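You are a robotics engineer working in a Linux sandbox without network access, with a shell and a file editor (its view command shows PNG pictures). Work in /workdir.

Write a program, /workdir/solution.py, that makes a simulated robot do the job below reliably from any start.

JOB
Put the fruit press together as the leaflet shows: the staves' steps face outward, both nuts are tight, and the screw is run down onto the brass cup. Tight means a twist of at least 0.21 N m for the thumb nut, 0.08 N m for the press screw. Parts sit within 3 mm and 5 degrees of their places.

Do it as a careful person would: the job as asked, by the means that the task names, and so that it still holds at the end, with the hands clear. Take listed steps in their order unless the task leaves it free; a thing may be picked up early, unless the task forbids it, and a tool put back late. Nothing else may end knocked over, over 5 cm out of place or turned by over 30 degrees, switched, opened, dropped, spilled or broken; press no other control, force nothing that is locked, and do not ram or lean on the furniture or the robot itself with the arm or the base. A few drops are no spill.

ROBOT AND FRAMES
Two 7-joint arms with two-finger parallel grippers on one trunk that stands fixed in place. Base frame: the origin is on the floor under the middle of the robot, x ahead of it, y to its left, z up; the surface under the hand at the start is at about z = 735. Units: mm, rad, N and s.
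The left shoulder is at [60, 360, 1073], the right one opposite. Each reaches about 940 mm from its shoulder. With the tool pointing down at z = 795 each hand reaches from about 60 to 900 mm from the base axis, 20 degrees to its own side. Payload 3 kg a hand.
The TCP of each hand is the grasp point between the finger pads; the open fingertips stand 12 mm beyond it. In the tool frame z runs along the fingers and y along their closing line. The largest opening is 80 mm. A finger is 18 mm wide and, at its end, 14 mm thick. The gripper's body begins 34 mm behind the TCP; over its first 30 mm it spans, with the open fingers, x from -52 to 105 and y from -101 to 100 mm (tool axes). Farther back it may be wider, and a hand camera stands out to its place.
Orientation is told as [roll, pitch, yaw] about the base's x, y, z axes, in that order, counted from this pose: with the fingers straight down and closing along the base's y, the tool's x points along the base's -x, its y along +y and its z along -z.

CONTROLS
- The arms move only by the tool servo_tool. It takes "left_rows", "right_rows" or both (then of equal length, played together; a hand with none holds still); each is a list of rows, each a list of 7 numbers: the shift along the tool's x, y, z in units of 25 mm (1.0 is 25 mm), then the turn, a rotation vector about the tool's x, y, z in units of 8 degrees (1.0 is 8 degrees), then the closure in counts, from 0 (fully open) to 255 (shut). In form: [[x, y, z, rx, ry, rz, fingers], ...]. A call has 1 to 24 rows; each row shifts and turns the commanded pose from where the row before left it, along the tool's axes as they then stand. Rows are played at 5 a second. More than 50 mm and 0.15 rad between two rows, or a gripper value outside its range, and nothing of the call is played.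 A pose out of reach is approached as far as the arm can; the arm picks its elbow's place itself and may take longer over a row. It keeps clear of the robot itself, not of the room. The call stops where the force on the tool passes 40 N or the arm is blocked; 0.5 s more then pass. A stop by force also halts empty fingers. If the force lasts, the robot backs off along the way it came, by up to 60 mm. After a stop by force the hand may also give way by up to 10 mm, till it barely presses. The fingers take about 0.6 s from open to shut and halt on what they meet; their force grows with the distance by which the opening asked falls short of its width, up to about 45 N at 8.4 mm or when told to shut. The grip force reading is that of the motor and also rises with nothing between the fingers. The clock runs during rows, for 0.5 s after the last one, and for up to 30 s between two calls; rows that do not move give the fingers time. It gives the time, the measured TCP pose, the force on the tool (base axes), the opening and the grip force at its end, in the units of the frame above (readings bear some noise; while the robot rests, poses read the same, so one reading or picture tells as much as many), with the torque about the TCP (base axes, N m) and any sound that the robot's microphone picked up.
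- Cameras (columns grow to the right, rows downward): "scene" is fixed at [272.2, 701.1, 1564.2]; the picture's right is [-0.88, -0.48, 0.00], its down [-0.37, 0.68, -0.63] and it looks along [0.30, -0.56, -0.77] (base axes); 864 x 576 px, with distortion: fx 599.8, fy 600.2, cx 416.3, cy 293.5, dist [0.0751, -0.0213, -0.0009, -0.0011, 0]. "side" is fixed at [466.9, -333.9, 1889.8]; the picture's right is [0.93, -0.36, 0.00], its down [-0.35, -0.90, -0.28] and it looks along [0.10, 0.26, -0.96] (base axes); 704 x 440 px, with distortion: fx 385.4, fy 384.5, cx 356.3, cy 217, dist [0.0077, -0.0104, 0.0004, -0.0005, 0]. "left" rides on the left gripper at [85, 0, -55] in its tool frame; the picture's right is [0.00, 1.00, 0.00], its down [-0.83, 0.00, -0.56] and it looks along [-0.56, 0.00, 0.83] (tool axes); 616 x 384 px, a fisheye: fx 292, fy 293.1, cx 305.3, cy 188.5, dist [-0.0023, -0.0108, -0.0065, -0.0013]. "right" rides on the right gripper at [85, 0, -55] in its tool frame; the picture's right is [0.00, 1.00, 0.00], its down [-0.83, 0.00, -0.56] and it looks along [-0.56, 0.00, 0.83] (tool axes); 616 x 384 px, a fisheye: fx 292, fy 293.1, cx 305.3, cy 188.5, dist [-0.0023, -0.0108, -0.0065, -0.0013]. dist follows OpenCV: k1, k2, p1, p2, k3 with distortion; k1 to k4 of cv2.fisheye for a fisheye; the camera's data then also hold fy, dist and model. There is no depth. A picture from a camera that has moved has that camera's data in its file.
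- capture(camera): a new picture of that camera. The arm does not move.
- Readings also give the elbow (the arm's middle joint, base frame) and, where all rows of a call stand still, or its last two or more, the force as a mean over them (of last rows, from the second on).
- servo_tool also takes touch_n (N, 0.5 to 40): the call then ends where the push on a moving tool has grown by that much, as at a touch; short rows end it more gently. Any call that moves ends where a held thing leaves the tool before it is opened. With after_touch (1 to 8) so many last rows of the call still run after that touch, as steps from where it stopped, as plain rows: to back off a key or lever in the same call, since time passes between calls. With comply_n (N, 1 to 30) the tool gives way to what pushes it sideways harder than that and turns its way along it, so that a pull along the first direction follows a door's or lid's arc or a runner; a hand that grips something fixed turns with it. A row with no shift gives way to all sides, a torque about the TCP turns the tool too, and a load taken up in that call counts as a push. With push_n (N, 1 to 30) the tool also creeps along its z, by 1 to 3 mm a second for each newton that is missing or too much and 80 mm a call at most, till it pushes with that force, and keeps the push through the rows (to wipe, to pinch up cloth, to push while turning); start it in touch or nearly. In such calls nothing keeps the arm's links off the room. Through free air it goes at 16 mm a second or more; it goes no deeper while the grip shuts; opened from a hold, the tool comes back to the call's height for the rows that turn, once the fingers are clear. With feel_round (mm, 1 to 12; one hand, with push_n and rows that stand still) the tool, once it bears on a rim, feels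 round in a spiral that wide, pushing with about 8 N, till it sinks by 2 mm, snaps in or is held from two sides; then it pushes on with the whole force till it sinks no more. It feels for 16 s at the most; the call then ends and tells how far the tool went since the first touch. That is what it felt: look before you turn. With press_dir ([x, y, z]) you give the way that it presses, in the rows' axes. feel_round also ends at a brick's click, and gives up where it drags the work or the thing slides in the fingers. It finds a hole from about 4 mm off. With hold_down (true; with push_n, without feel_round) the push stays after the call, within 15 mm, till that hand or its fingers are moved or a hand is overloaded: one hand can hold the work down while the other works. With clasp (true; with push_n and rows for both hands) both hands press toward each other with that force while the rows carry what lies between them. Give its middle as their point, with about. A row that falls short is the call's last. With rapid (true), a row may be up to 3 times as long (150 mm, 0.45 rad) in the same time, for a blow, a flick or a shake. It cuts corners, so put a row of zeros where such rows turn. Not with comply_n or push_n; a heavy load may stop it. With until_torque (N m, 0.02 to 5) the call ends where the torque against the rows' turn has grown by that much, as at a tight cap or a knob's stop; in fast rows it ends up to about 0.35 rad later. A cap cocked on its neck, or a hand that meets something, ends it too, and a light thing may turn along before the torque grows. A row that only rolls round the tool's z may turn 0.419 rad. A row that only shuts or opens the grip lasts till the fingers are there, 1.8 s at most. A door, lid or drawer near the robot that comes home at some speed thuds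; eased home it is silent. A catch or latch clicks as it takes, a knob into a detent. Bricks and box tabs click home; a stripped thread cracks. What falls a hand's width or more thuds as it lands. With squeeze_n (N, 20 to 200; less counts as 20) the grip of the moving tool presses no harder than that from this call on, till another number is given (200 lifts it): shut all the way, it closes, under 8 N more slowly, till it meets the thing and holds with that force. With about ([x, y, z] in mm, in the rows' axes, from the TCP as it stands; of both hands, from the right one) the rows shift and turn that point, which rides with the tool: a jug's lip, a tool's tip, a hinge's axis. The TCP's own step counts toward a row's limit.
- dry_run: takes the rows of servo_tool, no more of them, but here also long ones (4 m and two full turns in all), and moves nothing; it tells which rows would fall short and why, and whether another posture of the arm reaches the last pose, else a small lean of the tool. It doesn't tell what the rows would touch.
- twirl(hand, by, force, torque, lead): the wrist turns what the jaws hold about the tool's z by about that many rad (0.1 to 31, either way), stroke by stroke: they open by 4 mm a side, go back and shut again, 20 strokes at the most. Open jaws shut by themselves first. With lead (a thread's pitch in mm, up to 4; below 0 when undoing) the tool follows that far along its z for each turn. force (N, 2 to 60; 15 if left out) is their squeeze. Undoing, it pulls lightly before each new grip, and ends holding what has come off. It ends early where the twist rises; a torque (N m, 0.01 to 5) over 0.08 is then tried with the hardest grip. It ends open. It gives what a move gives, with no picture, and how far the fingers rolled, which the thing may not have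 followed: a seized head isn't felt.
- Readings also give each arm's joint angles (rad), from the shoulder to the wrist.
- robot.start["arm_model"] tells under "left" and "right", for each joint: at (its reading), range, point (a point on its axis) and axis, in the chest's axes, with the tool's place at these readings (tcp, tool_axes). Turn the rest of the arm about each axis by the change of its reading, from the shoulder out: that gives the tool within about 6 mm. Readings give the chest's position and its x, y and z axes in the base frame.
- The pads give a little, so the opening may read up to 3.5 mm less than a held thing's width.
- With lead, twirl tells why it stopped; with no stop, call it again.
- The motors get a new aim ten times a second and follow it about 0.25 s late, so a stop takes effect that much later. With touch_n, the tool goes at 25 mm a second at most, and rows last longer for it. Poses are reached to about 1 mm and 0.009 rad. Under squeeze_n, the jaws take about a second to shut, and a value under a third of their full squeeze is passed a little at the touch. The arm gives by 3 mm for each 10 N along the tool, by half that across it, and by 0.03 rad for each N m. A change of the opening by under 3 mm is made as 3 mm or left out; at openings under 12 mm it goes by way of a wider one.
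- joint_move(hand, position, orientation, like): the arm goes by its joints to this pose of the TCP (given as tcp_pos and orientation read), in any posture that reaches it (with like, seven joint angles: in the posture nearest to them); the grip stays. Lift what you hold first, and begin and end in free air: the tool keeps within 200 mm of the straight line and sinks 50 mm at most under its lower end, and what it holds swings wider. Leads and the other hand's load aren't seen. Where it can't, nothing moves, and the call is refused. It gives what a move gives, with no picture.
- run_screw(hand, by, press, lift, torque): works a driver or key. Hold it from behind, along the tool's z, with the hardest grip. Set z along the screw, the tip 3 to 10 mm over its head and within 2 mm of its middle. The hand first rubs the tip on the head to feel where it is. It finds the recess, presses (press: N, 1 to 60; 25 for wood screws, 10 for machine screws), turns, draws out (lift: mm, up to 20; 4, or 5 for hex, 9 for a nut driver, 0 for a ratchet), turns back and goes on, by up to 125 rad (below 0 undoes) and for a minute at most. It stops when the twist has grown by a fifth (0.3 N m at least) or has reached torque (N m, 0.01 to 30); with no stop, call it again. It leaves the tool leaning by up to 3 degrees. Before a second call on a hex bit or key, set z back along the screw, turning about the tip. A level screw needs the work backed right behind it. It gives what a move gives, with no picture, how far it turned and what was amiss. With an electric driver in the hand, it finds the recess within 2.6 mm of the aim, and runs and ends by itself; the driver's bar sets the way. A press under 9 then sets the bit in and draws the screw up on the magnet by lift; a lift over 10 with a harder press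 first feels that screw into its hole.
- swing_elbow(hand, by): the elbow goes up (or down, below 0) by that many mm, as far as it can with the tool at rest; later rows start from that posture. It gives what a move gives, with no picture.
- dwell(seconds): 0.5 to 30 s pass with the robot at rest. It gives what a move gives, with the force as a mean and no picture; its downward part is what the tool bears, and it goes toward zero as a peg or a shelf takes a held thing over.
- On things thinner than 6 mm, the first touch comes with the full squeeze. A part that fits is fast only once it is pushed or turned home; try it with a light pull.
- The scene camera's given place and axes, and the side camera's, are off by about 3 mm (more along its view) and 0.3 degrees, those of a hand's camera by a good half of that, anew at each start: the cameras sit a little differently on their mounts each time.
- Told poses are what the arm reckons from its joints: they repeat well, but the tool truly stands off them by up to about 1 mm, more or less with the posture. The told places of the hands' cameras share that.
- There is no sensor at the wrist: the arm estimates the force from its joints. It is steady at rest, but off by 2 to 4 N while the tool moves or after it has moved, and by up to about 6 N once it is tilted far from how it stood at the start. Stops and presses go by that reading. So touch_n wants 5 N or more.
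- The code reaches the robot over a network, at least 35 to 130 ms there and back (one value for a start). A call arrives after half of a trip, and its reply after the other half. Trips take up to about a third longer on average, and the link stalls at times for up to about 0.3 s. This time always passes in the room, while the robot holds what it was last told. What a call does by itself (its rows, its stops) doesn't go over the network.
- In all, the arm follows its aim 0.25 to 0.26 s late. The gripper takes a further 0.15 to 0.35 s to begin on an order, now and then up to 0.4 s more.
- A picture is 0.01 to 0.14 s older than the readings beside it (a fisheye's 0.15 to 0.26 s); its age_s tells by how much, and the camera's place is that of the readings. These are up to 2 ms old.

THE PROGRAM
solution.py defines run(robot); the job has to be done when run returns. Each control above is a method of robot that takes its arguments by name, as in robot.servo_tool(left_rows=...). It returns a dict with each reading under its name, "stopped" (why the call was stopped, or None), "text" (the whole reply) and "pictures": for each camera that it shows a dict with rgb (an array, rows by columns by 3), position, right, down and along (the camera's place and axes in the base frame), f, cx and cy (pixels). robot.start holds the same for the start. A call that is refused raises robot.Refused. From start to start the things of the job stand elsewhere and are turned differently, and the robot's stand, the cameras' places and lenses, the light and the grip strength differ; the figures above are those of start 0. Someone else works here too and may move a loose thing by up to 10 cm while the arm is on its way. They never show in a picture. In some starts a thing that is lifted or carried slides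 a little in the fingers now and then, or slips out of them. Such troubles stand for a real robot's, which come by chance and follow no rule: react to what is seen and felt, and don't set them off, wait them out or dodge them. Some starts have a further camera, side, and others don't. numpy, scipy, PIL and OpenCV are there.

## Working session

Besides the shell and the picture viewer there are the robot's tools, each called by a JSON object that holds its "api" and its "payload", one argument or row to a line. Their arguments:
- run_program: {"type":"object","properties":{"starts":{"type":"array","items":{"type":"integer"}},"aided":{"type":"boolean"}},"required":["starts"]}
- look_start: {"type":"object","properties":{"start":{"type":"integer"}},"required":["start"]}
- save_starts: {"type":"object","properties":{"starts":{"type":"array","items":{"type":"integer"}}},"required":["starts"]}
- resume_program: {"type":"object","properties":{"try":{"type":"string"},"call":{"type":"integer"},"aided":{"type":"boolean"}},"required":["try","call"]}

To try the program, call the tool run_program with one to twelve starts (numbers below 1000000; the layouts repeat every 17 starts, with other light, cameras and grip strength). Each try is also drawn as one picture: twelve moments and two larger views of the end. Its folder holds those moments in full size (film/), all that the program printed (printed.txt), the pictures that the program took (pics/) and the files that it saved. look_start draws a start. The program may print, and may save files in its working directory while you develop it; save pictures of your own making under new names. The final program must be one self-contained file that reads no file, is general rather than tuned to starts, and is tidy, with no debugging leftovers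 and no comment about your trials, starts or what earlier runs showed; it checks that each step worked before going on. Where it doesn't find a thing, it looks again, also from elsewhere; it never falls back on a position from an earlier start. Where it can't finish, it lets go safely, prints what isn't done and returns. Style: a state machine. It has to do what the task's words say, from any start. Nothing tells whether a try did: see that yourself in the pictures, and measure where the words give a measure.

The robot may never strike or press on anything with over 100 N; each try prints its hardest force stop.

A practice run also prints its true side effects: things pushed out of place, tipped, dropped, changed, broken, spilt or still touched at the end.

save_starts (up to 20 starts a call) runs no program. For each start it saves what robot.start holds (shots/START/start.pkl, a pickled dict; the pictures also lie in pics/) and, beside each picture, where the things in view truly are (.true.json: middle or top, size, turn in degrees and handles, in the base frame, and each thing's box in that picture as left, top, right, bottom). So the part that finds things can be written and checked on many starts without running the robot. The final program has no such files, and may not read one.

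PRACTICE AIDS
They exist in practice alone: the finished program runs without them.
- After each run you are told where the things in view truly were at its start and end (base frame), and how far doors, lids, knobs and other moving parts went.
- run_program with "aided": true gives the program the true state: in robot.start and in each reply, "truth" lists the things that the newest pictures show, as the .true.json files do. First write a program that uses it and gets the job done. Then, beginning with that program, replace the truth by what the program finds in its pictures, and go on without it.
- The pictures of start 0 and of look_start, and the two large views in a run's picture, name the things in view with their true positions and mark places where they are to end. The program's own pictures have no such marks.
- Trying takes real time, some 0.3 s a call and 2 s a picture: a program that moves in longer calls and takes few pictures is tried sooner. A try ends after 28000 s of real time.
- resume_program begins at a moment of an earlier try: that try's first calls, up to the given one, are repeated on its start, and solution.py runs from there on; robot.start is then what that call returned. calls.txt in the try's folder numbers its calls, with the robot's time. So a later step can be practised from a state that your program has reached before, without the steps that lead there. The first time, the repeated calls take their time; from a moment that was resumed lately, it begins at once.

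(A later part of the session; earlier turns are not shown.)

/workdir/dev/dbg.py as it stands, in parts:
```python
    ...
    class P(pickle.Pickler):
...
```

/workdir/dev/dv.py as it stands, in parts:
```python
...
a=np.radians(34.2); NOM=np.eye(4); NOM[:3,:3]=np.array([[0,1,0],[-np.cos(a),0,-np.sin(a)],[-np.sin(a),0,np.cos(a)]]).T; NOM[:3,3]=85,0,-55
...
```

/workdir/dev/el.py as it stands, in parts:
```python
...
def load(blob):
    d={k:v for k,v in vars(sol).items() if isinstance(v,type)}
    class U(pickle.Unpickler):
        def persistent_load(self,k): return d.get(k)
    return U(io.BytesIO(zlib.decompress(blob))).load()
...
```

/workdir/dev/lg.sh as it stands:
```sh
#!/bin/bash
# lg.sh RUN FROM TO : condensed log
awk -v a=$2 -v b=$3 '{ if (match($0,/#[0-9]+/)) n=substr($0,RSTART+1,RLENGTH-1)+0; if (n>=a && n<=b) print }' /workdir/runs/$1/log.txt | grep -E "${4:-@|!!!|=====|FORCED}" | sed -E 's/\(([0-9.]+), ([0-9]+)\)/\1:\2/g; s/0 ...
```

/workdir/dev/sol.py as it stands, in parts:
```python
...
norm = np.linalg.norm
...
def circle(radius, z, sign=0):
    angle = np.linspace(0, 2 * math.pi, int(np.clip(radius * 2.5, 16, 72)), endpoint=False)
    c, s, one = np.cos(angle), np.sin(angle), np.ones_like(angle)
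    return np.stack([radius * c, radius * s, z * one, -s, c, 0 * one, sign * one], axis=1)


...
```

```bash
cd /workdir && sed -n 361,700p src/7_machine.py
```

```text
        onward = make_plan(step, [part], *self.named(step.host), things, [taker], self.penalty)
        part.pose = inv(hand.pose) @ part.pose
        return onward

    def plan_rescue(self, parts, limit):
        """The easiest way, under that cost, to pick up one of the parts for the other hand.

        Failing that, one that at least brings it to a better place.
        """
        best = None
        for part, arm in itertools.product((p for p in parts if p.name in HOLDS), self.arms):
            room = Room([thing for thing in self.things if thing is not part])
            rescue = Rescue(part, arm, room, self.table)
            for cost, plan in itertools.chain(rescue.pickups(), rescue.drags() if limit > EASY else []):
                if cost < limit:
                    cost += self.penalty(arm, plan.grip)
                    cost += 25 if plan.passing and not self.plan_onward(plan) else 0
                if cost < limit:
                    limit, best = cost, plan
        return best

    def drag(self):
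        plan, arm, part = self.plan, self.plan.arm, self.plan.part
        if abs(arm.lower(part.pose @ plan.grip.pose, touch=6, beyond=6)) > 5:
            raise Setback(f"the fingertips did not come down on the {part.name}")
        start = shifted(arm.pose, -2.5 * UP)
        end = shifted(start, (plan.seat - part.pose)[:3, 3] * (1, 1, 0))
        arm.play([start] * 2 + straight(start, end, 6) + [end], touch_n=20)
        part.pose, part.strayed = shifted(part.pose, (arm.pose - start)[:3, 3] * (1, 1, 0)), True
        raise Setback(f"the {part.name} had to be dragged out of a corner")

    def draw_out(self):
        """Pull the part out from under the base's tray, if it lies partly there."""
        arm, (base,) = self.plan.arm, self.named("base")
        points = apply(inv(base.pose) @ arm.pose, surface(arm.load.solids(), 8))
        under = 122 - norm(points[points[:, 2] < 30, :2], axis=1).min(initial=122)
        if under > 0:
            outward = (arm.pose - base.pose)[:3, 3] * (1, 1, 0)
            arm.move(shifted(arm.pose, 2 * UP + 1.2 * under * outward / norm(outward)), 5, touch_n=8)

    def offer(self):
        giver, onward = self.plan.arm, self.plan_onward(self.plan)
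        if not onward:
            self.turn_back()
            raise Setback(f"the other hand can't take the {giver.load.name}")
        self.make_way()
        self.onward, taker, part = onward, onward.arm, onward.part
        in_hand = giver.load.pose @ part.pose
        giver.swing(meeting(giver, in_hand @ onward.grip.pose))
        part.pose = giver.pose @ in_hand
        taker.grip(onward.step.opening)
        taker.swing(part.pose @ onward.grip.pose @ frame(z=-STANDOFF))
        return State.TAKE_OVER

    def take_over(self):
        plan, onward = self.plan, self.onward
        giver, taker, part = plan.arm, onward.arm, onward.part
        expected, views = part.pose, []
        for short in (frame(-10, 12, -75), frame(z=-45)):
            if taker.move(expected @ onward.grip.pose @ short, 20):
                raise Setback(f"the {taker.side} arm was stopped on its way")
            views.append(taker.look())
        giver.check_load()
        fingers = [Thing("fingers", finger_shape(giver.opening), giver.pose)]
        identify(part, lookalikes(part), views, fingers, (7, 7, 7, 7, 7, 7))
        if identify(part, lookalikes(part), views, fingers, (4, 4, 4, 3, 3, 3)) < SEEN:
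            raise Setback(f"the {part.name} is not seen in the other hand")
        if differ(expected @ onward.grip.pose, part.pose @ onward.grip.pose, 10, 20):
            pick = plan.seat @ plan.grip.pose
            plan.grip = replace(plan.grip, pose=inv(part.pose) @ giver.pose)
            plan.seat = plan.part.pose = pick @ inv(plan.grip.pose)
            plan.take_up()
            raise Setback(f"the {part.name} is held otherwise than thought")
        if taker.move(part.pose @ onward.grip.pose, 5, touch_n=8):
            raise Setback(f"the fingers did not get round the {part.name}")
        taker.grip(0)
        if abs(taker.opening - onward.step.width) > 4:
            taker.grip(onward.step.opening)
            raise Setback(f"the fingers did not close on the {part.name}")
        self.plan, giver.load = onward, None
        onward.take_up()
        part.pose = frame(*plan.part.pose[:2, 3], TABLE, heading(onward.target))
        giver.grip(plan.step.opening)
        self.withdraw()
        return State.CARRY

    def withdraw(self):
        """End a meeting of the hands; the empty one leaves first."""
        for arm in sorted(self.arms, key=lambda arm: bool(arm.load)) if self.onward else []:
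            if not arm.load:
                arm.move(arm.pose @ frame(z=-STANDOFF), 16)
            arm.swing(arm.rest)
        self.onward = None

    def lay_down(self):
        self.plan.arm.lower(self.seated_pose(), touch=6, beyond=25)
        self.let_go()
        return self.look_again(State.EXAMINE)

    # Threads

    def screwing(self):
        return State.TIGHTEN if self.plan.part.name == "nut" else State.DRIVE

    def wring(self, free, enough):
        """Turn on in small steps till the twist, less that of the free wrist, is enough.

        Returns the twist that two readings bear out, or a single one that is twice as much.
        """
        twists = [0.0, 0.0]
        while len(twists) < 26 and self.plan.arm.wound > -150 and twists[-2] < enough:
            twist_now = self.plan.arm.feel_twist(1.6) - free
            twists = sorted(twists + [twist_now] * (2 if twist_now > 0.6 else 1))
        return twists[-2]

    def tight(self, twist_reached):
        print(f"The {self.plan.part.name} is tight: {twist_reached:.2f} N m")
        self.started = None
        return State.RELEASE

    def tighten(self):
        arm = self.plan.arm
        for _ in range(6):
            if not arm.call("twirl", hand=arm.side, by=31, lead=NUT_PITCH, torque=TIGHT):
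                continue
            arm.opening = self.plan.step.opening
            if arm.wound < -90:
                arm.play(arm.rolls(-90, 20))
            free = np.mean([arm.feel_twist(1.6) for _ in range(5)][1:])
            arm.grip(0)
            reached = self.wring(free, 1.5 * TIGHT)
            if reached > NUT_TWIST:
                return self.tight(reached)
        raise Setback("the nut does not come tight")

    def drive(self):
        """Half a turn at a time; the fingers go back over the top of the bar."""
        plan, arm = self.plan, self.plan.arm
        hold = hand_frame(*arm.pose[:3, 3], heading(arm.pose @ FINGERS_DOWN))
        bottom = self.seated_pose()[2, 3]
        free = [arm.feel_twist(5)]
        for _ in range(18):
            while arm.wound > -80:
                near = hold[2, 3] - bottom < 4.5
                stopped = arm.press(arm.rolls(min(arm.wound + 90, 96 if near else 200),
                                              4 if near else 15), 4, until_torque=0.25)
                reached = self.wring(np.median(free), TIGHT) if stopped else 0
                if reached >= TIGHT:
                    return self.tight(reached)
            free.append(arm.reading("ft_torque")[2])
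            turned = (heading(hold @ inv(arm.pose)) + 20) % 360 - 20
            hold = shifted(hold @ frame(yaw=turned - 180), -SCREW_PITCH * turned / 360 * UP)
            arm.grip(plan.step.width + 10)
            arm.play([shifted(arm.pose, 24 * UP)] * 2)
            arm.play(arm.rolls(-180, 20))
            arm.lower(hold, touch=8)
            arm.grip(0)
            if abs(arm.opening - plan.step.width) > 4:
                break
        raise Setback("the screw does not come down onto the cup")

    # When something has gone wrong

    def recover(self):
        plan, arm = self.plan, self.plan.arm
        plan.tries += 1
        if arm.load and arm.opening < 3 and not self.started:
            plan.part.pose, arm.load = self.held_pose(), None
            self.lose(plan.part)
        if self.onward:
            self.blame(self.onward)
            self.withdraw()
        if arm.load and not self.started:
            if self.lost:
                return State.SEARCH
            if plan.tries > (1 if plan.passing else 3) and not plan.putting_back:
                self.blame(plan)
                self.turn_back()
            return State.CARRY
        self.blame(plan)
        self.let_go()
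        if self.lost:
            return State.SEARCH
        if self.started:
            return State.CHOOSE
        if plan.part.strayed:
            return self.look_again(State.EXAMINE)
        return State.CHOOSE if self.setbacks % 3 else self.look_again(State.SEARCH)

    def look_again(self, state):
        self.lost, self.searches = self.plan.part, 0
        return state

    def look_round(self, arm, centre):
        """A view from where the hand is, and three of the table about that pose."""
        views = [arm.look()]
        self.make_way(arm)
        if not arm.load:
            arm.opening = 80
        if arm.splayed:
            arm.park(self.room())
        for turn in (0, 60, -60):
            lookout = arm.facing(centre) @ frame(-60, yaw=turn) @ hand_frame(-40, 0, 280, 0, 10)
            views.append(arm.look_from(lookout, self.room()))
        return views

    def homes(self, name):
        """The free places that would hold a thing of that name upright, or nearly so."""
        poses = [host.pose @ seat for step in self.open_steps()[:1] if step.name == name
                 for host in self.named(step.host) for seat in step.seats]
        if name == "stave":
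            poses += [self.named("rack")[0].pose @ slot @ frame(pitch=pitch)
                      for slot in SLOTS for pitch in (0, 8, -8)]
            poses += [pose @ frame(yaw=180) for pose in poses]
        if name == "screw":
            poses += [self.named("block")[0].pose @ frame(yaw=yaw) for yaw in range(0, 180, 12)]
        return [pose for pose in poses if all(apart(pose, t.pose) > 9 for t in self.named(name))]

    def riders(self, thing):
        """The parts that move with the thing, each with its pose in the thing's frame."""
        parts = self.fitted if thing.name == "base" else [
            part for part in self.things if HOLDERS.get(part.name) == thing.name
            and part not in self.fitted and not part.strayed and apart(part.pose, thing.pose) < 100]
        return {part: inv(thing.pose) @ part.pose for part in parts}

    def spot(self, thing, views, region):
        """Find the thing in one of its homes or in the region; returns whether it was found."""
        before, riders = thing.pose, self.riders(thing)
        guesses = [] if thing.strayed else [before]
        guesses += [pose for pose in self.homes(thing.name) if apart(pose, before) < 120]
        spread = (3, 3, 0, 0, 0, 6 if thing.shape.period else 0)
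        if guesses and self.locate(thing, views, spread, guesses=guesses) > 0.35:
            thing.strayed = False
        else:
            others = [other for other in self.things if other is not thing and other not in riders]
            upright = [found.pose for found in Chart(views, region).find(thing.name, others)]
            if any(step.name == thing.name for step in STEPS) and thing not in self.fitted:
                thing.strayed = True
                seen = Hunt(thing, views, region, others).run(upright) > SEEN
            elif seen := bool(upright):
                turn = wrap(heading(upright[0]) - heading(before), thing.shape.period or 360)
                thing.pose = frame(*upright[0][:3, 3], heading(before) + turn)
            if not seen:
                thing.pose = before
                return False
        for rider, place in riders.items():
            rider.pose = thing.pose @ place
        return True

    def search(self):
        """Round the place where the thing was, and then over the whole table."""
        thing = self.lost
        if thing in self.things:
            self.things.remove(thing)
        self.searches += 1
        if self.searches > 3:
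            print(f"The {thing.name} is not seen")
            return State.SET_DOWN
        if self.searches == 1:
            views, region = self.look_round(self.plan.arm, thing.pose), self.around(thing, 220)
        else:
            self.make_way()
            views, region = self.scan(), self.table
        for holder in self.named(HOLDERS.get(thing.name)):
            if apart(holder.pose, thing.pose) < 120:
                self.spot(holder, views, region)
        if not self.spot(thing, views, region):
            return State.SEARCH
        self.things.append(thing)
        return State.EXAMINE if thing.strayed else self.found()

    def examine(self):
        """Close views from three sides bear the find out and tell which way up it lies."""
        part, room = self.lost, self.room()
        rounds = {arm: [arm.close_up(part.middle, turn, room) for turn in (-105, 0, 105)]
                  for arm in self.arms}
        arm = min(self.arms, key=lambda arm: sum(map(first, rounds[arm])))
        self.make_way(arm)
        arm.opening = 80
        views = [arm.look_from(lookout, room) for _, lookout in rounds[arm]]
        others = [thing for thing in self.things if thing is not part]
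        if Hunt(part, views, self.around(part, 90), others).run([part.pose]) < CLOSE:
            return State.SEARCH
        part.level_off()
        return self.found()

    def found(self):
        print(f"Found the {self.lost.name} again")
        self.lost = None
        return State.CARRY if self.plan.arm.load else State.CHOOSE

    # The end

    def inspect(self):
        """Look the parts over once more, but for the staves, which the hoops now hold and hide."""
        base, = self.named("base")
        arm = self.plan.arm
        views = self.look_round(arm, base.pose)
        self.make_way()
        self.locate_standing(base, views, 3)
        amiss = []
        for part in self.fitted[len(POCKETS):]:
            before = part.pose
            match = self.locate(part, views, (3, 3, 3, 0, 0, 0))
            if match >= SEEN and norm((part.pose - before)[:3, 3]) > 3:
                amiss.append(part.name)
        print("Out of place: " + ", ".join(amiss) if amiss else "The press is put together")
        return State.DONE

    def set_down(self):
        self.withdraw()
        if self.plan and self.plan.arm.load and not self.started:
            self.turn_back()
            self.carry()
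            self.plan.arm.lower(self.seated_pose(), touch=6, beyond=25)
        return State.GIVE_UP

    def give_up(self):
        fitted = Counter(part.name for part in self.fitted)
        print("Not done:", ", ".join(step.name for step in STEPS if fitted[step.name] < len(step.seats)))
        if self.plan:
            self.let_go()
        self.make_way()
        return State.DONE


def run(robot):
    Assembly(robot).run()
```

```bash
cd /workdir && grep -l leant runs/*/*.txt | head -20; grep -h -i "leant" runs/030_start62/*.txt runs/032_start63/*.txt | cut -c1-400 | head; ls runs | tail -20; cat dev/dbg.py; cat dev/ik.py | head -70
```

```text
runs/027_start1/log.txt
runs/030_start62/log.txt
runs/032_start63/log.txt
  #378 t808 r 10 touch_n=10 [675.7 -200.5 834.9 94.2 -0.7 50.8] F[2.5 3.7 -1.9] Tz 0.15 w 29.7  the right forearm leant on something, up to 31 N|stopped in row 7 (right hand): the arm was blocked (forearm on something outside)
  #379 t809 r 7 touch_n=10 [675.4 -200.9 835.4 93.8 -1.2 50.8] F[2.7 3.4 -2.2] Tz 0.1 w 29.7  the right forearm leant on something, up to 32 N|stopped in row 4 (right hand): the arm was blocked (forearm on something outside)
  #380 t810 r 4  [675.1 -200.6 858.6 93.9 -1.0 50.6] F[2.5 3.3 -4.4] Tz 0.04 w 29.7  the right forearm leant on something, up to 10 N
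  #382 t815 r 24 touch_n=6 [675.3 -199.2 833.5 94.1 -0.9 50.2] F[-0.2 0.7 -1.3] Tz 0.34 w 29.7  the right forearm leant on something, up to 39 N|hardest press of base, trunk or arm so far: 34 N|stopped in row 14 (right hand): the arm was blocked (forearm on something outside)
  #383 t816 r 24 touch_n=6 [676.8 -200.5 834.4 93.8 -0.9 50.9] F[1.3 2.1 0.7] Tz 0.38 w 29.7  the right forearm leant on something, up to 46 N|hardest press of base, trunk or arm so far: 46 N|stopped in row 6 (right hand): the arm was blocked (forearm on something outside)
  #384 t818 r 1  [676.3 -200.7 835.2 93.6 -1.3 50.8] F[-0.6 5.1 0.1] Tz 0.31 w 45.8  the right forearm leant on something, up to 11 N|hardest press of base, trunk or arm so far: 46 N
  #385 t819 r 5  [677.3 -200.3 879.8 93.7 -1.2 50.8] F[-0.3 2.7 1.5] Tz 0.29 w 45.8  the right forearm leant on something, up to 6 N|hardest press of base, trunk or arm so far: 46 N
  #266 t506 r 19 touch_n=6 [857.5 -283.9 789.0 29.4 -0.3 -13.3] F[-2.3 -1.0 1.0] Tz -0.05 w 0.0  the right forearm leant on something, up to 38 N|hardest press of base, trunk or arm so far: 35 N|stopped in row 15 (right hand): the arm was blocked (forearm on something outside)
  #267 t508 r 13 touch_n=6 [856.8 -283.0 788.9 29.5 -0.4 -13.0] F[-0.6 -0.1 1.7] Tz -0.17 w 0.0  the right forearm leant on something, up to 41 N|hardest press of base, trunk or arm so far: 41 N|stopped in row 9 (right hand): the arm was blocked (forearm on something outside)
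  #268 t509 r 1  [857.0 -283.1 789.1 29.4 -0.5 -13.1] F[-0.5 -0.4 1.6] Tz -0.16 w 0.0  the right forearm leant on something, up to 10 N|hardest press of base, trunk or arm so far: 41 N
029_start12
029_start13
029_start2
029_start5
029_start8
029_start9
030_start54
030_start55
030_start56
030_start57
030_start58
030_start59
030_start60
030_start61
030_start62
030_start63
030_start64
030_start65
031_start62
032_start63


# ---- debug tail
import pickle, io, time as _time, traceback, base64, zlib
np.set_printoptions(precision=2, suppress=True, linewidth=250)
_log = open('log.txt', 'w', buffering=1); _looks = []; _events = []; _checks = []
def L(*a): print(*a, file=_log)
_n = [0]; _RESUME = None
def _f(v, d=1): return '[' + ' '.join('%.*f' % (d, x) for x in v) + ']'
_call = Arm.call
def call(self, control, **a):
    r = _call(self, control, **a); rd = self.readings; _n[0] += 1
    rows = a.get(self.side + '_rows'); o = ' '.join('%s=%s' % (k, v) for k, v in a.items() if not k.endswith('_rows') and k not in ('hand', 'press_dir'))
    extra = [l.replace('the force on the tool changed by as much as was asked', 'TOUCH').split('; the commanded')[0][:200] for l in rd['text'].split('\n') if not l.startswith(('left_', 'right_', 'time', 'chest', 'stops so', 'left joints allow', 'right joints allow'))]
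    s = stance(self.pose, self.easy_yaw(self.pose) + self.wound)
    L('  #%d t%.0f %s %s %s' % (_n[0], rd['time'], self.side[0], len(rows) if rows else control, o), _f(s), 'F' + _f(self.reading('wrist_force')), 'Tz', self.reading('ft_torque')[2], 'w', self.opening, 'q3 %.0f' % math.degrees(self.reading('joint angles')[2]) if abs(self.reading('joint angles')[2]) > .7 else '', '|'.join(extra))
    return r
Arm.call = call
_cc = Arm.can_carry
def can_carry(self, a, b):
    real = self.robot
    class R:
        def dry_run(_, **k):
            r = real.dry_run(**k); _n[0] += 1
            if _n[0] < 30 or any('short' in x for x in r): L('  #%d dry' % _n[0], len(list(k.values())[0]), [x[:300] for x in r['text'].split('\n') if not x.startswith(('left_', 'right_', 'time', 'chest'))])
            return r
    self.robot = R()
    try: return _cc(self, a, b)
    finally: self.robot = real
Arm.can_carry = can_carry
_look = Arm.look
def look(self):
    real = self.robot; got = {}
    class R:
        def capture(_, **k): got.update(real.capture(**k)); return got
    self.robot = R()
    try: v = _look(self)
    finally: self.robot = real
    _n[0] += 1; v.n = _n[0]; v.side = self.side; v.w = self.opening
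    T = got.get('truth') or []; v.truth = T['things'] if isinstance(T, dict) else T
    _looks.append(dict(n=v.n, side=v.side, w=v.w, pose=v.pose, truth=v.truth)); return v
Arm.look = look
_locate = Assembly.locate
def locate(self, thing, views, spread, *a, **k):
    b = thing.pose; m = _locate(self, thing, views, spread, *a, **k)
    if len(views) < 5:
        L('    @%d %s%s m%.2f' % (views[-1].n, thing.name, '(held)' * thing.held, m), _f(untwist(inv(b) @ thing.pose)), '->', _f(untwist(thing.pose)) if thing.held else _f(np.r_[thing.pose[:3, 3], heading(thing.pose)]))
        ld = [a.load for a in self.arms if a.load]
        _events.append(dict(n=[v.n for v in views], side=views[0].side, w=views[0].w, pose=views[0].pose, mount=views[0].mount.pose, name=thing.name, held=thing.held, before=b, after=thing.pose, m=m,
            grip=self.plan.grip.pose if self.plan else None, load=(ld[0].name, ld[0].pose) if ld else None, things=[(t.name, t.pose) for t in self.things if t is not thing]))
    return m
Assembly.locate = locate
def _true(t, views):
    m = apply(t.pose, t.shape.middle); c = [np.array(x['centre']) - m for v in views for x in v.truth if t.name.split()[-1] in x['name'] and 'rack' not in x['name']]
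    return 'true' + _f(min(c, key=norm), 0) if c else ''
_identify = identify; _inhunt = [0]; _rated = []
def identify(thing, guesses, views, others, *a):
    b = thing.pose; guesses = list(guesses); R = [(_identify(thing, [g], views, others, *a), thing.pose) for g in guesses]
    m, thing.pose = max(R, key=lambda r: r[0]); _rated[:] = [round(r[0], 2) for r in R]
    if not _inhunt[0]:
        L('    @%d identify %s m%.2f' % (views[-1].n, thing.name, m), _f(untwist(inv(b) @ thing.pose)), _true(thing, views), _f(_rated, 2))
        _events.append(dict(n=[v.n for v in views], side=views[0].side, w=views[0].w, pose=views[0].pose, mount=views[0].mount.pose, name=thing.name, held=False, before=b, after=thing.pose, m=m, grip=None, load=None, things=[]))
    return m
_hunt = Hunt.run
def hunt(self, hints):
    _inhunt[0] = 1; r = _hunt(self, hints); _inhunt[0] = 0; t = self.thing; views = self.views
    L('    @%d HUNT%d %s r%.2f' % (views[0].n, len(views), t.name, r), _f(apply(t.pose, t.shape.middle), 0), _true(t, views), 'lean %.0f' % lean(t.pose), _f(t.pose[2, :3], 1), _f(_rated, 2))
    _events.append(dict(n=[v.n for v in views], side=views[0].side, w=views[0].w, pose=views[0].pose, mount=views[0].mount.pose, name=t.name, held=False, before=t.pose, after=t.pose, m=r, grip=None, load=None, things=[(o.name, o.pose) for o in self.others], hunt=True, region=self.region))
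    return r
Hunt.run = hunt
def _shared(robot):
    d = {'robot': robot, **{'shape' + k: v for k, v in SHAPES.items()}, **{k: v for k, v in globals().items() if isinstance(v, type) and v.__module__ == Arm.__module__}}
    for s in STEPS:
        d['step' + s.name] = s
        d.update({'grip%s%d' % (s.name, i): g for i, g in enumerate(s.grips)})
    return d
def _dump(A):
    ids = {id(v): k for k, v in _shared(A.robot).items()}
    class P(pickle.Pickler):
        def persistent_id(self, o):
            if isinstance(o, View): return 'view'
            return ids.get(id(o))
    rd = A.arms[0].readings; keep = {k: rd.pop(k) for k in ('pictures', 'truth') if k in rd}
    f = io.BytesIO(); P(f).dump(A.__dict__); rd.update(keep); return zlib.compress(f.getvalue())
def _wrap(name):
    f = getattr(Assembly, name)
    def g(self):
        L(name.upper(), 'after #%d cpu %.0f' % (_n[0], _time.process_time()))
        _checks.append((_n[0], name.upper(), _dump(self)))
        try: r = f(self)
        except Setback as e: L('  !!!', e); raise
        if name == 'choose' and r is State.REACH:
            p = self.plan; L('=====', p.part.name, p.arm.side, 'grip', _f(stance(p.grip.pose, 0)), p.grip.kind, 'seat', _f(untwist(p.seat), 0))
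        if name == 'calibrate':
            for a in self.arms: L('  mount', _f(untwist(inv(CAMERA) @ a.mount.pose), 2))
            for t in self.things: L('  ', t.name, _f(np.r_[t.pose[:3, 3], heading(t.pose)]))
        return r
    setattr(Assembly, name, g)
for _s in State:
    if _s is not State.DONE: _wrap(_s.name.lower())
def run(robot):
    state = State.SURVEY
    if _RESUME:
        _n[0], name, blob = _RESUME; state = State[name]; sh = _shared(robot)
        class U(pickle.Unpickler):
            def persistent_load(self, k): return sh.get(k)
        robot.start.setdefault('arm_model', {s: dict(point=[[0, 0, 0]]) for s in ('left', 'right')})
        A = Assembly(robot); A.__dict__.update(U(io.BytesIO(zlib.decompress(base64.b64decode(blob)))).load())
        A.overview = []
        for a in A.arms: a.__dict__.update({k: v for k, v in Arm(robot, a.side, {}).__dict__.items() if k not in a.__dict__})
    else: A = Assembly(robot)
    try: A.run(state)
    except Exception: traceback.print_exc(); L(traceback.format_exc())
    pickle.dump(dict(events=_events, looks=_looks, checks=_checks, things=[(t.name, t.pose) for t in A.things], mounts={a.side: a.mount.pose for a in A.arms}), open('events.pkl', 'wb'))
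    print('time', A.arms[0].readings['time'], 'cpu', round(_time.process_time()))
from dv import *
from scipy.optimize import least_squares
S=pickle.load(open('/workdir/shots/0/start.pkl','rb'))
def fk(side,q):
    m=S['arm_model'][side]; T=np.eye(4)
    for a,p,d in zip(np.array(m['axis']),np.array(m['point']),q-np.array(m['at'])):
        R=np.eye(4); R[:3,:3]=cv2.Rodrigues(a/norm(a)*d)[0]; R[:3,3]=p-R[:3,:3]@p; T=T@R
    E=np.eye(4); E[:3,:3]=np.array(m['tool_axes']).T; E[:3,3]=m['tcp']; return shifted(T@E,1073*UP)
def ik(side,goal,like):
    r=np.array(S['arm_model'][side]['range']); best=None
    for q7 in (-3,-1.5,0,1.5):
        q0=like.copy(); q0[6]=q7
        s=least_squares(lambda q:np.r_[untwist(inv(goal)@fk(side,q))*[1,1,1,5,5,5],(q-like)*[.3,.3,.3,.3,.3,.3,.01]],q0,bounds=(r[:,0],r[:,1]))
        if best is None or s.cost<best.cost: best=s
    return np.degrees(best.x).round(0), norm(best.fun[:6]).round(1)
if __name__=='__main__':
  for x,z in ((480,1130),(540,1100)):
    for lean_ in (35,45,60,90):
        for roll in (0,90,180,270):
            out=[]
            for back in (0,150):
                g=frame(x,0,z,roll=lean_)@hand_frame(yaw=roll)@frame(z=-back)
                like=EASY_POSTURE+(LEVEL_POSTURE-EASY_POSTURE)*lean_/90
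                out.append(ik('right',g,like))
            print(x,lean_,roll,*out)
```

```bash
cd /workdir && cat src/1_geometry.py src/2_shapes.py
```

```text
"""Put the fruit press together.

The hand cameras survey the table and are calibrated on the press base. A state
machine then fetches the parts in the leaflet's order, measures each one before
the grasp and again in the fingers, sets it in its place by touch and checks
it. Last it tightens the nuts and runs the screw down onto the cup.

Lengths are in mm, angles in degrees, poses are 4 x 4 matrices.
"""
import itertools
import math
import operator
from collections import Counter
from contextlib import suppress
from dataclasses import dataclass, field, replace
from enum import Enum, auto

import cv2
import numpy as np
from scipy.optimize import linear_sum_assignment
from scipy.spatial.transform import Rotation

TABLE = 735.0
UP = np.array([0.0, 0.0, 1.0])
FINGERS_DOWN = np.diag([-1.0, 1.0, -1.0, 1.0])
inv = np.linalg.inv
norm = np.linalg.norm
first = operator.itemgetter(0)


# ---------------------------------------------------------------- geometry

def frame(x=0.0, y=0.0, z=0.0, yaw=0.0, pitch=0.0, roll=0.0):
    pose = np.eye(4)
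    pose[:3, :3] = Rotation.from_euler("ZYX", [yaw, pitch, roll], degrees=True).as_matrix()
    pose[:3, 3] = x, y, z
    return pose


def hand_frame(x=0.0, y=0.0, z=0.0, yaw=0.0, tilt=0.0):
    """Tool pose with the fingers down; a positive tilt lifts the camera."""
    return frame(x, y, z, yaw, tilt) @ FINGERS_DOWN


def twist(six):
    """Pose of a shift and a rotation vector."""
    pose = np.eye(4)
    pose[:3, :3] = cv2.Rodrigues(np.radians(np.asarray(six[3:], float)))[0]
    pose[:3, 3] = six[:3]
    return pose


def untwist(pose):
    return np.r_[pose[:3, 3], np.degrees(Rotation.from_matrix(pose[:3, :3]).as_rotvec())]


def apply(pose, points):
    return points @ pose[:3, :3].T + pose[:3, 3]


def apply_all(poses, points):
    return points @ poses[:, :3, :3].swapaxes(1, 2) + poses[:, None, :3, 3]


def shifted(pose, by):
    pose = pose.copy()
    pose[:3, 3] += by
    return pose


def at_height(pose, z):
    return shifted(pose, (z - pose[2, 3]) * UP)


def heading(pose):
    """The turn about the vertical that is left once the lean is taken out."""
    return math.degrees(math.atan2(pose[1, 0] - pose[0, 1], pose[0, 0] + pose[1, 1]))


def lean(pose):
    """The angle between the pose's z and the vertical."""
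    return math.degrees(math.acos(np.clip(pose[2, 2], -1, 1)))


def wrap(angle, period=360.0):
    return (angle + period / 2) % period - period / 2


def apart(a, b):
    """Level distance between two poses."""
    return norm(a[:2, 3] - b[:2, 3])


def differ(a, b, shift, turn):
    change = untwist(inv(a) @ b)
    return norm(change[:3]) > shift or norm(change[3:]) > turn


@dataclass
class Solid:
    """A box, or a rod along its own z that may have a bore."""
    pose: np.ndarray
    half: np.ndarray
    colour: str = ""
    round: bool = False
    bore: float = 0.0
    sharp: bool = True      # whether its edges are used for measuring

    def moved(self, pose):
        return Solid(pose @ self.pose, self.half, self.colour, self.round, self.bore, self.sharp)

    def distance(self, points):
        """Signed distance of the points from the surface."""
        p = np.abs((points - self.pose[:3, 3]) @ self.pose[:3, :3])
        if self.round:
            r = np.hypot(p[..., 0], p[..., 1])
            a = b = np.maximum(r - self.half[0], self.bore - r if self.bore else -np.inf)
            b = np.minimum(b, 0)
        else:
            a, b = p[..., 0] - self.half[0], p[..., 1] - self.half[1]
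        c = p[..., 2] - self.half[2]
        outside = np.sqrt(sum(np.maximum(v, 0) ** 2 for v in (a, b, c)))
        return outside + np.minimum(np.maximum(np.maximum(a, b), c), 0)

    def hides(self, points, eye, grow):
        """Whether the solid, grown by so much, lies between each point and the eye."""
        start = (points - self.pose[:3, 3]) @ self.pose[:3, :3]
        ray = (eye - points) @ self.pose[:3, :3]
        length = norm(ray, axis=1)
        ray = ray / length[:, None] + 1e-9
        half = self.half + grow
        a, b = (-half - start) / ray, (half - start) / ray
        enter = np.maximum(np.minimum(a, b).max(axis=1), 0)
        leave = np.minimum(np.maximum(a, b).min(axis=1), length)
        if not self.round:
            return leave - enter > 0.3
        level = (ray[:, :2] ** 2).sum(axis=1)
        nearest = -(start[:, :2] * ray[:, :2]).sum(axis=1) / level
        miss = ((start[:, :2] + nearest[:, None] * ray[:, :2]) ** 2).sum(axis=1)

        def chord(radius):
            span = np.sqrt(np.maximum(max(radius, 0) ** 2 - miss, 0) / level)
            return np.maximum(np.minimum(leave, nearest + span)
                              - np.maximum(enter, nearest - span), 0)

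        return chord(half[0]) - (chord(self.bore - grow) if self.bore else 0) > 0.3

    def edges(self, eye):
        """Samples of the rims, corners and outline, as seen from the eye."""
        x, y, z = self.half
        if self.round:
            rims = [circle(r, h) for r in (x, self.bore) if r for h in (-z, z)]
            ex, ey, _ = apply(inv(self.pose), eye)
            if math.hypot(ex, ey) > x:
                spread = math.acos(x / math.hypot(ex, ey))
                for angle in math.atan2(ey, ex) + np.array([-spread, spread]):
                    foot = x * math.cos(angle), x * math.sin(angle)
                    rims.append(line((*foot, -z), (*foot, z)))
            return move_edges(self.pose, np.vstack(rims))
        corners = list(itertools.product((-x, x), (-y, y), (-z, z)))
        return move_edges(self.pose, np.vstack([
            line(a, b) for a, b in itertools.combinations(corners, 2)
            if np.count_nonzero(np.subtract(a, b)) == 1]))


def box(x, y, z, colour="", at=np.eye(4), sharp=True):
    """A box between the pairs of bounds; a single number stands for a centred size."""
    bounds = np.array([(-v / 2, v / 2) if np.isscalar(v) else v for v in (x, y, z)], float)
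    return Solid(at @ frame(*bounds.mean(axis=1)), np.ptp(bounds, axis=1) / 2, colour, sharp=sharp)


def rod(radius, z, colour="", at=np.eye(4), bore=0.0, sharp=True):
    half = np.array([radius, radius, abs(z[1] - z[0]) / 2])
    return Solid(at @ frame(z=(z[0] + z[1]) / 2), half, colour, True, bore, sharp)


def surface(solids, pitch):
    """Points all over the solids, about so far apart."""
    points = []
    for solid in solids:
        axes = (np.linspace(-h, h, math.ceil(2 * h / pitch) + 1) for h in solid.half)
        grid = np.stack(np.meshgrid(*axes), axis=-1).reshape(-1, 3)
        grid = grid[(np.abs(grid) > solid.half - 1e-6).any(axis=1)]
        if solid.round:
            radius = norm(grid[:, :2], axis=1, keepdims=True) + 1e-9
            grid[:, :2] *= np.clip(radius, solid.bore, solid.half[0]) / radius
        points.append(apply(solid.pose, grid))
    return np.vstack(points)


# An edge sample is a point, a direction and a sign: +1 where the picture is
# brighter on the edge's left, -1 on its right, 0 where that is not known.

def line(a, b, sign=0, pitch=2.5):
    a, b = np.array(a, float), np.array(b, float)
    length = norm(b - a)
    count = int(np.clip(length / pitch, 2, 24))
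    trim = min(0.3, 1.8 / length)
    along = np.linspace(trim, 1 - trim, count)[:, None]
    return np.hstack([a + along * (b - a), np.tile([*(b - a) / length, sign], (count, 1))])


def outline(corners, sign=0, pitch=2.5):
    return np.vstack([line(a, b, sign, pitch) for a, b in zip(corners, corners[1:])])


def circle(radius, z, sign=0):
    angle = np.linspace(0, 2 * math.pi, int(np.clip(radius * 2.5, 16, 72)), endpoint=False)
    c, s, one = np.cos(angle), np.sin(angle), np.ones_like(angle)
    return np.stack([radius * c, radius * s, z * one, -s, c, 0 * one, sign * one], axis=1)


def move_edges(pose, edges):
    return np.hstack([apply(pose, edges[:, :3]), edges[:, 3:6] @ pose[:3, :3].T, edges[:, 6:]])


@dataclass
class Shape:
    """Solids and further edges, about an origin under the middle."""
    solids: list
    marks: np.ndarray = field(default_factory=lambda: np.zeros((0, 7)))
    period: float = 360.0       # the turn that leaves it alike; 0 for a round thing
    alone: bool = False         # whether bare table is to be seen all round it

    @property
    def middle(self):
        corners = surface(self.solids, 100)
        return (corners.min(axis=0) + corners.max(axis=0)) / 2

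    def moved(self, pose):
        return Shape([solid.moved(pose) for solid in self.solids], move_edges(pose, self.marks))


@dataclass(eq=False)
class Thing:
    """A shape at a pose: in the base frame, or in the tool's while it is held."""
    name: str
    shape: Shape
    pose: np.ndarray
    held: bool = False
    strayed: bool = False       # whether it has fallen, and so may lie any way up

    def solids(self):
        return [solid.moved(self.pose) for solid in self.shape.solids]

    @property
    def middle(self):
        return frame(*apply(self.pose, self.shape.middle))

    def rested(self):
        """Its pose if it were tipped to lie flat on the table."""
        axis = self.pose[:3, np.argmax(np.abs(self.pose[2, :3]))]
        tip, _ = Rotation.align_vectors([UP], [axis * np.sign(axis[2])])
        pose = self.middle @ twist([0, 0, 0, *tip.as_rotvec(True)]) @ inv(self.middle) @ self.pose
        return shifted(pose, (TABLE - apply(pose, surface(self.shape.solids, 8))[:, 2].min()) * UP)

    def level_off(self):
        """Take it to stand squarely on the table if it nearly does."""
        if self.name.endswith("hoop") and lean(self.pose) > 90:
            self.pose = self.pose @ frame(z=2 * self.shape.middle[2], roll=180)
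        if lean(self.pose) < 6 and abs(self.pose[2, 3] - TABLE) < 4:
            self.pose, self.strayed = self.rested(), False


# ---------------------------------------------------------------- the things

POST = 98.0             # from the base's axis, along its x; the spout points along its -y
RING = 56.0             # the pockets' distance from the axis
FLOOR = 63.0            # heights above the table: the basket's floor
SHOULDER = 172.0        # and the posts' shoulders
POCKETS = [frame(yaw=18 + 36 * k) @ frame(x=RING, z=45) for k in range(10)]
SLOTS = [frame(42 * i, 26 * j, 8) for i in range(-2, 3) for j in (-1, 1)]
LEVEL_X = frame(pitch=90)


def base_shape():
    solids = [rod(117.7, (45, 60.9), "red", bore=113.7, sharp=False),
              rod(116, (25, 45), "red", sharp=False),
              rod(70, (45, FLOOR), "red", sharp=False),
              box(36, (-138, -116), (38, 55), "red", sharp=False)]
    for x in (-POST, POST):
        solids += [rod(7.2, (45, SHOULDER), at=frame(x)), rod(3.9, (SHOULDER, 204), at=frame(x))]
    mouth = outline([(7.3 * a, 13.3 * b, FLOOR - 45)
                     for a, b in ((-1, -1), (1, -1), (1, 1), (-1, 1), (-1, -1))], -1, 4)
    marks = [move_edges(pocket, mouth) for pocket in POCKETS]
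    return Shape(solids, np.vstack([*marks, circle(117.7, 60.9), circle(113.7, 60.9)]))


def leaflet_shape():
    board = frame(pitch=30)
    drawings = [rod(radius, (-0.5, 0), "print", board @ frame(0, y, z) @ LEVEL_X, sharp=False)
                for y, z, radius in ((-125, 52, 31), (26, 50, 27), (151, 215, 20))]
    return Shape([box((0, 5), 420, (8, 307), at=board),
                  box((0, 165), 420, (0, 5), sharp=False),
                  box((50, 130), 280, (0, 85), sharp=False), *drawings])


def stave_shape():
    """The step faces +x; the tongue is chamfered on that side."""
    profile = [(-7, 82), (-7, 100), (-2, 100), (1, 94), (1, 82)]
    marks = [outline([(x, y, z) for x, z in profile]) for y in (-12.9, 12.9)]
    marks += [line((x, -13, z), (x, 13, z)) for x, z in profile[1:]]
    return Shape([box(13.8, 25.8, (0, 82), "wood"),
                  box((-7, 1), 25.8, (82, 94), "wood", sharp=False),
                  box((-7, -2), 25.8, (94, 100), "wood", sharp=False)], np.vstack(marks))


def hoop_shape(radius, colour):
    lugs = [box((radius, radius + 16), 9.8, (0, 16.3), colour, frame(yaw=a)) for a in (0, 180)]
    return Shape([rod(radius, (0, 16.3), colour, bore=radius - 2.4), *lugs], period=180, alone=True)


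def beam_shape():
    holes = [move_edges(frame(x), circle(4.7, 18, -1)) for x in (-POST, POST)]
    return Shape([box(227.4, 29.7, (0, 18), "red"), rod(13.45, (18, 26.1), "brass", bore=7.9)],
                 np.vstack(holes), period=180, alone=True)


def nut_shape():
    """A head with twelve ribs on a narrow collar."""
    angle = np.radians(np.arange(0, 360, 5))
    rim = (14.8 + 0.55 * np.cos(12 * angle))[:, None] * np.c_[np.cos(angle), np.sin(angle)]
    along = np.roll(rim, -1, axis=0) - np.roll(rim, 1, axis=0)
    along /= norm(along, axis=1)[:, None]
    rims = [np.c_[rim, np.full(len(rim), z), along, np.zeros((len(rim), 2))] for z in (5, 16.9)]
    return Shape([rod(14.5, (5, 16.9), "dark", sharp=False), rod(8, (0, 5), sharp=False)],
                 np.vstack([*rims, circle(4.6, 16.9, -1), circle(4.6, 0)]), period=30, alone=True)


def screw_shape():
    bar = frame(z=109) @ LEVEL_X
    return Shape([rod(5.6, (0, 99.3), "steel"), rod(11.7, (99.3, 117.8), "steel"),
                  rod(4.2, (-27, 27), at=bar), rod(7.5, (27, 44), "dark", bar),
                  rod(7.5, (-44, -27), "dark", bar)], period=180)


SHAPES = {
    "base": base_shape(),
    "leaflet": leaflet_shape(),
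    "rack": Shape([box(208, 103, (0, 25), "brown")], period=180),
    "block": Shape([box(85, 85, (0, 50), "wood")], period=90),
    "stave": stave_shape(),
    "wide hoop": hoop_shape(68.3, "dark"),
    "narrow hoop": hoop_shape(62.2, "steel"),
    "plate": Shape([rod(46.3, (0, 10.5), "wood"), rod(13.9, (10.5, 70), "wood")], period=0,
                   alone=True),
    "cup": Shape([rod(17.8, (0, 17), "brass")], circle(14.4, 0), period=0, alone=True),
    "beam": beam_shape(),
    "nut": nut_shape(),
    "screw": screw_shape(),
}
FULL_RACK = Shape(SHAPES["rack"].solids + [box(13.8, 25.8, (17, 82), "wood", slot) for slot in SLOTS]
                  + [box(13.8, 25.8, (82, 100), "wood", slot, sharp=False) for slot in SLOTS],
                  period=180)


def finger_shape(opening):
    """The fingers in the tool frame, with the edges of their dark pads."""
    solids, marks = [], []
    for side in (1, -1):
        inner, front, back = (side * (opening / 2 + d) for d in (0, 9.35, 8.0))
        solids += [box(18, sorted((inner, inner + side * 14)), (-6, 9.5), sharp=False),
                   box(20, sorted((back, inner + side * 25)), (-36, -4), sharp=False)]
        marks += [outline([(8.84, inner + side, 9.3), (8.84, front, 9.3), (8.84, front, -6)],
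                          side, 1.3),
                  outline([(8.84, back, -6), (-7.9, back, -6), (-7.9, inner + side, -6)],
                          side, 1.3)]
    return Shape(solids, np.vstack(marks))
```

```bash
cd /workdir && grep -h -i "leant" runs/027_start1/log.txt | cut -c1-300 | head -3; dev/lg.sh 030_start62 370 386 "." 220 | head -50; ls runs/030_start62 runs/030_start62/film; python3 -c "
import pickle,numpy as np
S=pickle.load(open('shots/0/start.pkl','rb'))
np.set_printoptions(precision=2,suppress=True,linewidth=200)
for s in ('left','right'):
    m=S['arm_model'][s]
    print(s); print(np.c_[m['at'],m['range'],m['point'],m['axis']])
"
```

```text
  #303 t1023 l 21  [514.1 359.1 835.4 -58.0 0.3 -25.7] F[1.2 -0.1 -0.5] Tz 0.06 w 25.5 q3 63 the left forearm leant on something, up to 115 N|hardest press of base, trunk or arm so far: 97 N|stopped in row 18 (left hand): the arm was blocked (forearm on something outside)
  #304 t1024 l 3  [515.6 372.3 828.3 -59.1 0.5 -25.5] F[0.6 -1.7 -0.1] Tz 0.19 w 25.5 q3 62 the left forearm leant on something, up to 59 N|hardest press of base, trunk or arm so far: 97 N|stopped in row 2 (left hand): the arm was blocked (forearm on something outside)
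  #305 t1025 l 4  [516.0 374.5 851.4 -59.0 0.6 -25.3] F[2.3 -0.2 -2.2] Tz 0.07 w 25.5 q3 69 the left forearm leant on something, up to 14 N|hardest press of base, trunk or arm so far: 97 N
  #371 t795 r 2  [517.5 53.7 989.8 90.7 -0.6 25.8] F[1.8 1.6 -2.9] Tz 0.14 w 29.7 q3 44 
    @372 beam(held) m0.60 [-0.2 -0.0 1.2 0.1 -4.9 -0.1] -> [-1.3 -0.8 6.5 -0.9 -20.7 0.6]
    @372 base m0.92 [0.2 -0.2 0.2 0.0 0.0 -0.0] -> [525.8 8.6 735.3 -90.4]
  !!! the beam has slid in the fingers
RECOVER after #372 cpu 162
CARRY after #372 cpu 162
  #373 t796 r 4  [517.4 54.1 1013.6 90.6 -0.6 25.7] F[1.9 1.2 -6.1] Tz 0.01 w 30.1 q3 44 
  #374 t801 r 18  [672.3 -204.8 836.4 95.5 -0.8 30.9] F[2.2 2.4 0.0] Tz 0.04 w 29.7  
ALIGN after #374 cpu 162
  #376 t802 r 2  [664.4 -211.9 839.9 95.5 -0.8 30.9] F[3.6 2.1 -1.5] Tz 0.04 w 29.7  
    @377 beam(held) m0.31 [-0.0 -0.0 3.1 -0.0 -5.0 -0.2] -> [-2.5 -0.8 9.3 -0.8 -25.7 0.5]
    @377 beam(held) m0.80 [0.5 0.7 -6.1 0.6 -15.2 -0.7] -> [0.6 -0.2 4.0 -0.0 -40.9 -0.0]
INSERT after #377 cpu 166
  #378 t808 r 10 touch_n=10 [675.7 -200.5 834.9 94.2 -0.7 50.8] F[2.5 3.7 -1.9] Tz 0.15 w 29.7  the right forearm leant on something, up to 31 N|stopped in row 7 (right hand): the arm was blocked (forearm on something ou
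  #379 t809 r 7 touch_n=10 [675.4 -200.9 835.4 93.8 -1.2 50.8] F[2.7 3.4 -2.2] Tz 0.1 w 29.7  the right forearm leant on something, up to 32 N|stopped in row 4 (right hand): the arm was blocked (forearm on something outs
  !!! the beam did not go in
SET_DOWN after #379 cpu 166
CARRY after #379 cpu 166
  #380 t810 r 4  [675.1 -200.6 858.6 93.9 -1.0 50.6] F[2.5 3.3 -4.4] Tz 0.04 w 29.7  the right forearm leant on something, up to 10 N
  #381 t812 r 3  [672.7 -202.2 859.9 94.7 -0.2 51.1] F[2.1 4.0 -2.4] Tz 0.21 w 29.7  
  #382 t815 r 24 touch_n=6 [675.3 -199.2 833.5 94.1 -0.9 50.2] F[-0.2 0.7 -1.3] Tz 0.34 w 29.7  the right forearm leant on something, up to 39 N|hardest press of base, trunk or arm so far: 34 N|stopped in row 14 (right h
  #383 t816 r 24 touch_n=6 [676.8 -200.5 834.4 93.8 -0.9 50.9] F[1.3 2.1 0.7] Tz 0.38 w 29.7  the right forearm leant on something, up to 46 N|hardest press of base, trunk or arm so far: 46 N|stopped in row 6 (right hand
GIVE_UP after #383 cpu 166
  #384 t818 r 1  [676.3 -200.7 835.2 93.6 -1.3 50.8] F[-0.6 5.1 0.1] Tz 0.31 w 45.8  the right forearm leant on something, up to 11 N|hardest press of base, trunk or arm so far: 46 N
  #385 t819 r 5  [677.3 -200.3 879.8 93.7 -1.2 50.8] F[-0.3 2.7 1.5] Tz 0.29 w 45.8  the right forearm leant on something, up to 6 N|hardest press of base, trunk or arm so far: 46 N
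  #386 t823 r 17  [400.4 -560.3 1131.1 0.1 -0.1 0.2] F[1.3 1.8 0.3] Tz 0.15 w 45.8  hardest press of base, trunk or arm so far: 46 N
runs/030_start62:
calls.txt
events.pkl
film
film.png
log.txt
pics
printed.txt
solution.py

runs/030_start62/film:
00_0s.png
01_58s.png
02_94s.png
03_119s.png
04_159s.png
05_218s.png
06_276s.png
07_345s.png
08_431s.png
09_536s.png
10_668s.png
11_823s.png
left
[[  0.29  -2.86   2.86  60.   360.     0.     0.     0.    -1.  ]
 [ -0.2   -1.73   1.73  60.   360.     0.     0.29   0.96   0.  ]
 [  0.1   -2.86   2.86   0.7  377.7  309.9    0.19  -0.06  -0.98]
 [  2.19   0.1    3.04  75.5  346.9  326.     0.38   0.93   0.02]
 [  0.02  -2.86   2.86 432.1  203.4  244.9   -0.85   0.34   0.41]
 [  1.15  -0.58   3.12 432.1  203.4  244.9    0.37   0.93  -0.  ]
 [  0.38  -3.65   2.08 513.9  170.9  137.9   -0.     0.     1.  ]]
right
[[   0.09   -2.86    2.86   60.   -360.      0.      0.      0.      1.  ]
 [  -0.44   -1.73    1.73   60.   -360.      0.     -0.09    1.      0.  ]
 [   0.08   -2.86    2.86  -74.9  -371.8   285.5    -0.43   -0.04    0.9 ]
 [   2.5     0.1     3.04   -1.5  -358.8   320.8    -0.16    0.99   -0.03]
 [   0.04   -2.86    2.86  372.2  -302.7   213.8     0.87    0.12   -0.47]
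 [   1.08   -0.58    3.12  372.2  -302.7   213.8    -0.14    0.99    0.  ]
 [   0.14   -3.65    2.08  459.5  -290.3   106.9     0.      0.     -1.  ]]
```

View /workdir/start0/pics/000_side.png

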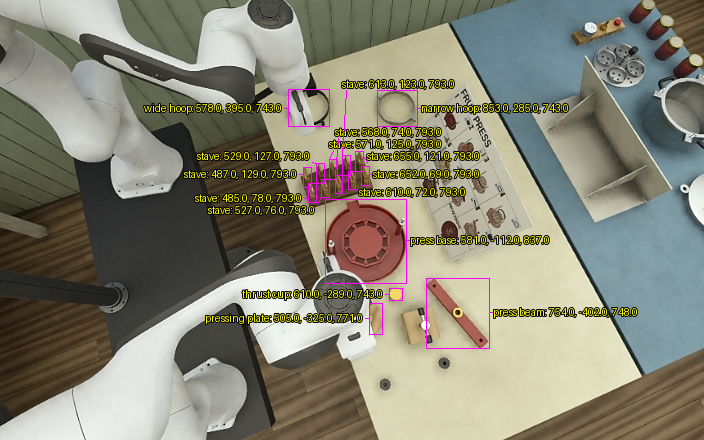

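```bash
cd /workdir/dev && cat > fa.py <<'E'
from dv import *
from ik import fk,S
import json
out=[]
for cam in ('side','scene'):
    p=S['pictures'][cam]; im=np.ascontiguousarray(p['rgb'][:,:,::-1]); k=2
    im=cv2.resize(im,None,fx=k,fy=k,interpolation=cv2.INTER_CUBIC)
    R=np.array([p['right'],p['down'],p['along']]); c=np.array(p['position'])
    def pr(x):
        q=R@(x-c); return (int(k*(p['f']*q[0]/q[2]+p['cx'])),int(k*(p['f']*q[1]/q[2]+p['cy']))), p['f']*k/q[2]
    for side,sg in (('left',1),('right',-1)):
        m=S['arm_model'][side]; P=np.array(m['point'])+[0,0,1073]; A=np.array(m['axis'])
        w=P[5]; ax=A[5]; up=P[3]-P[4]; up/=norm(up)
        for off,u,r,col in ((50,0,48,(0,255,0)),(-50,0,48,(0,255,0)),(-sg*82,0,48,(0,0,255)),(-sg*88,80,40,(255,0,0))):
            (uv,s)=pr(w+off*ax+u*up); cv2.circle(im,uv,int(r*s),col,1)
    out.append(im)
cv2.imwrite('../out/a.png',np.hstack([out[0][:880,:900],cv2.resize(out[1],None,fx=880/1152,fy=880/1152)[:880,300:1320]]))
E
python3 fa.py
```

```text
(no output)
```

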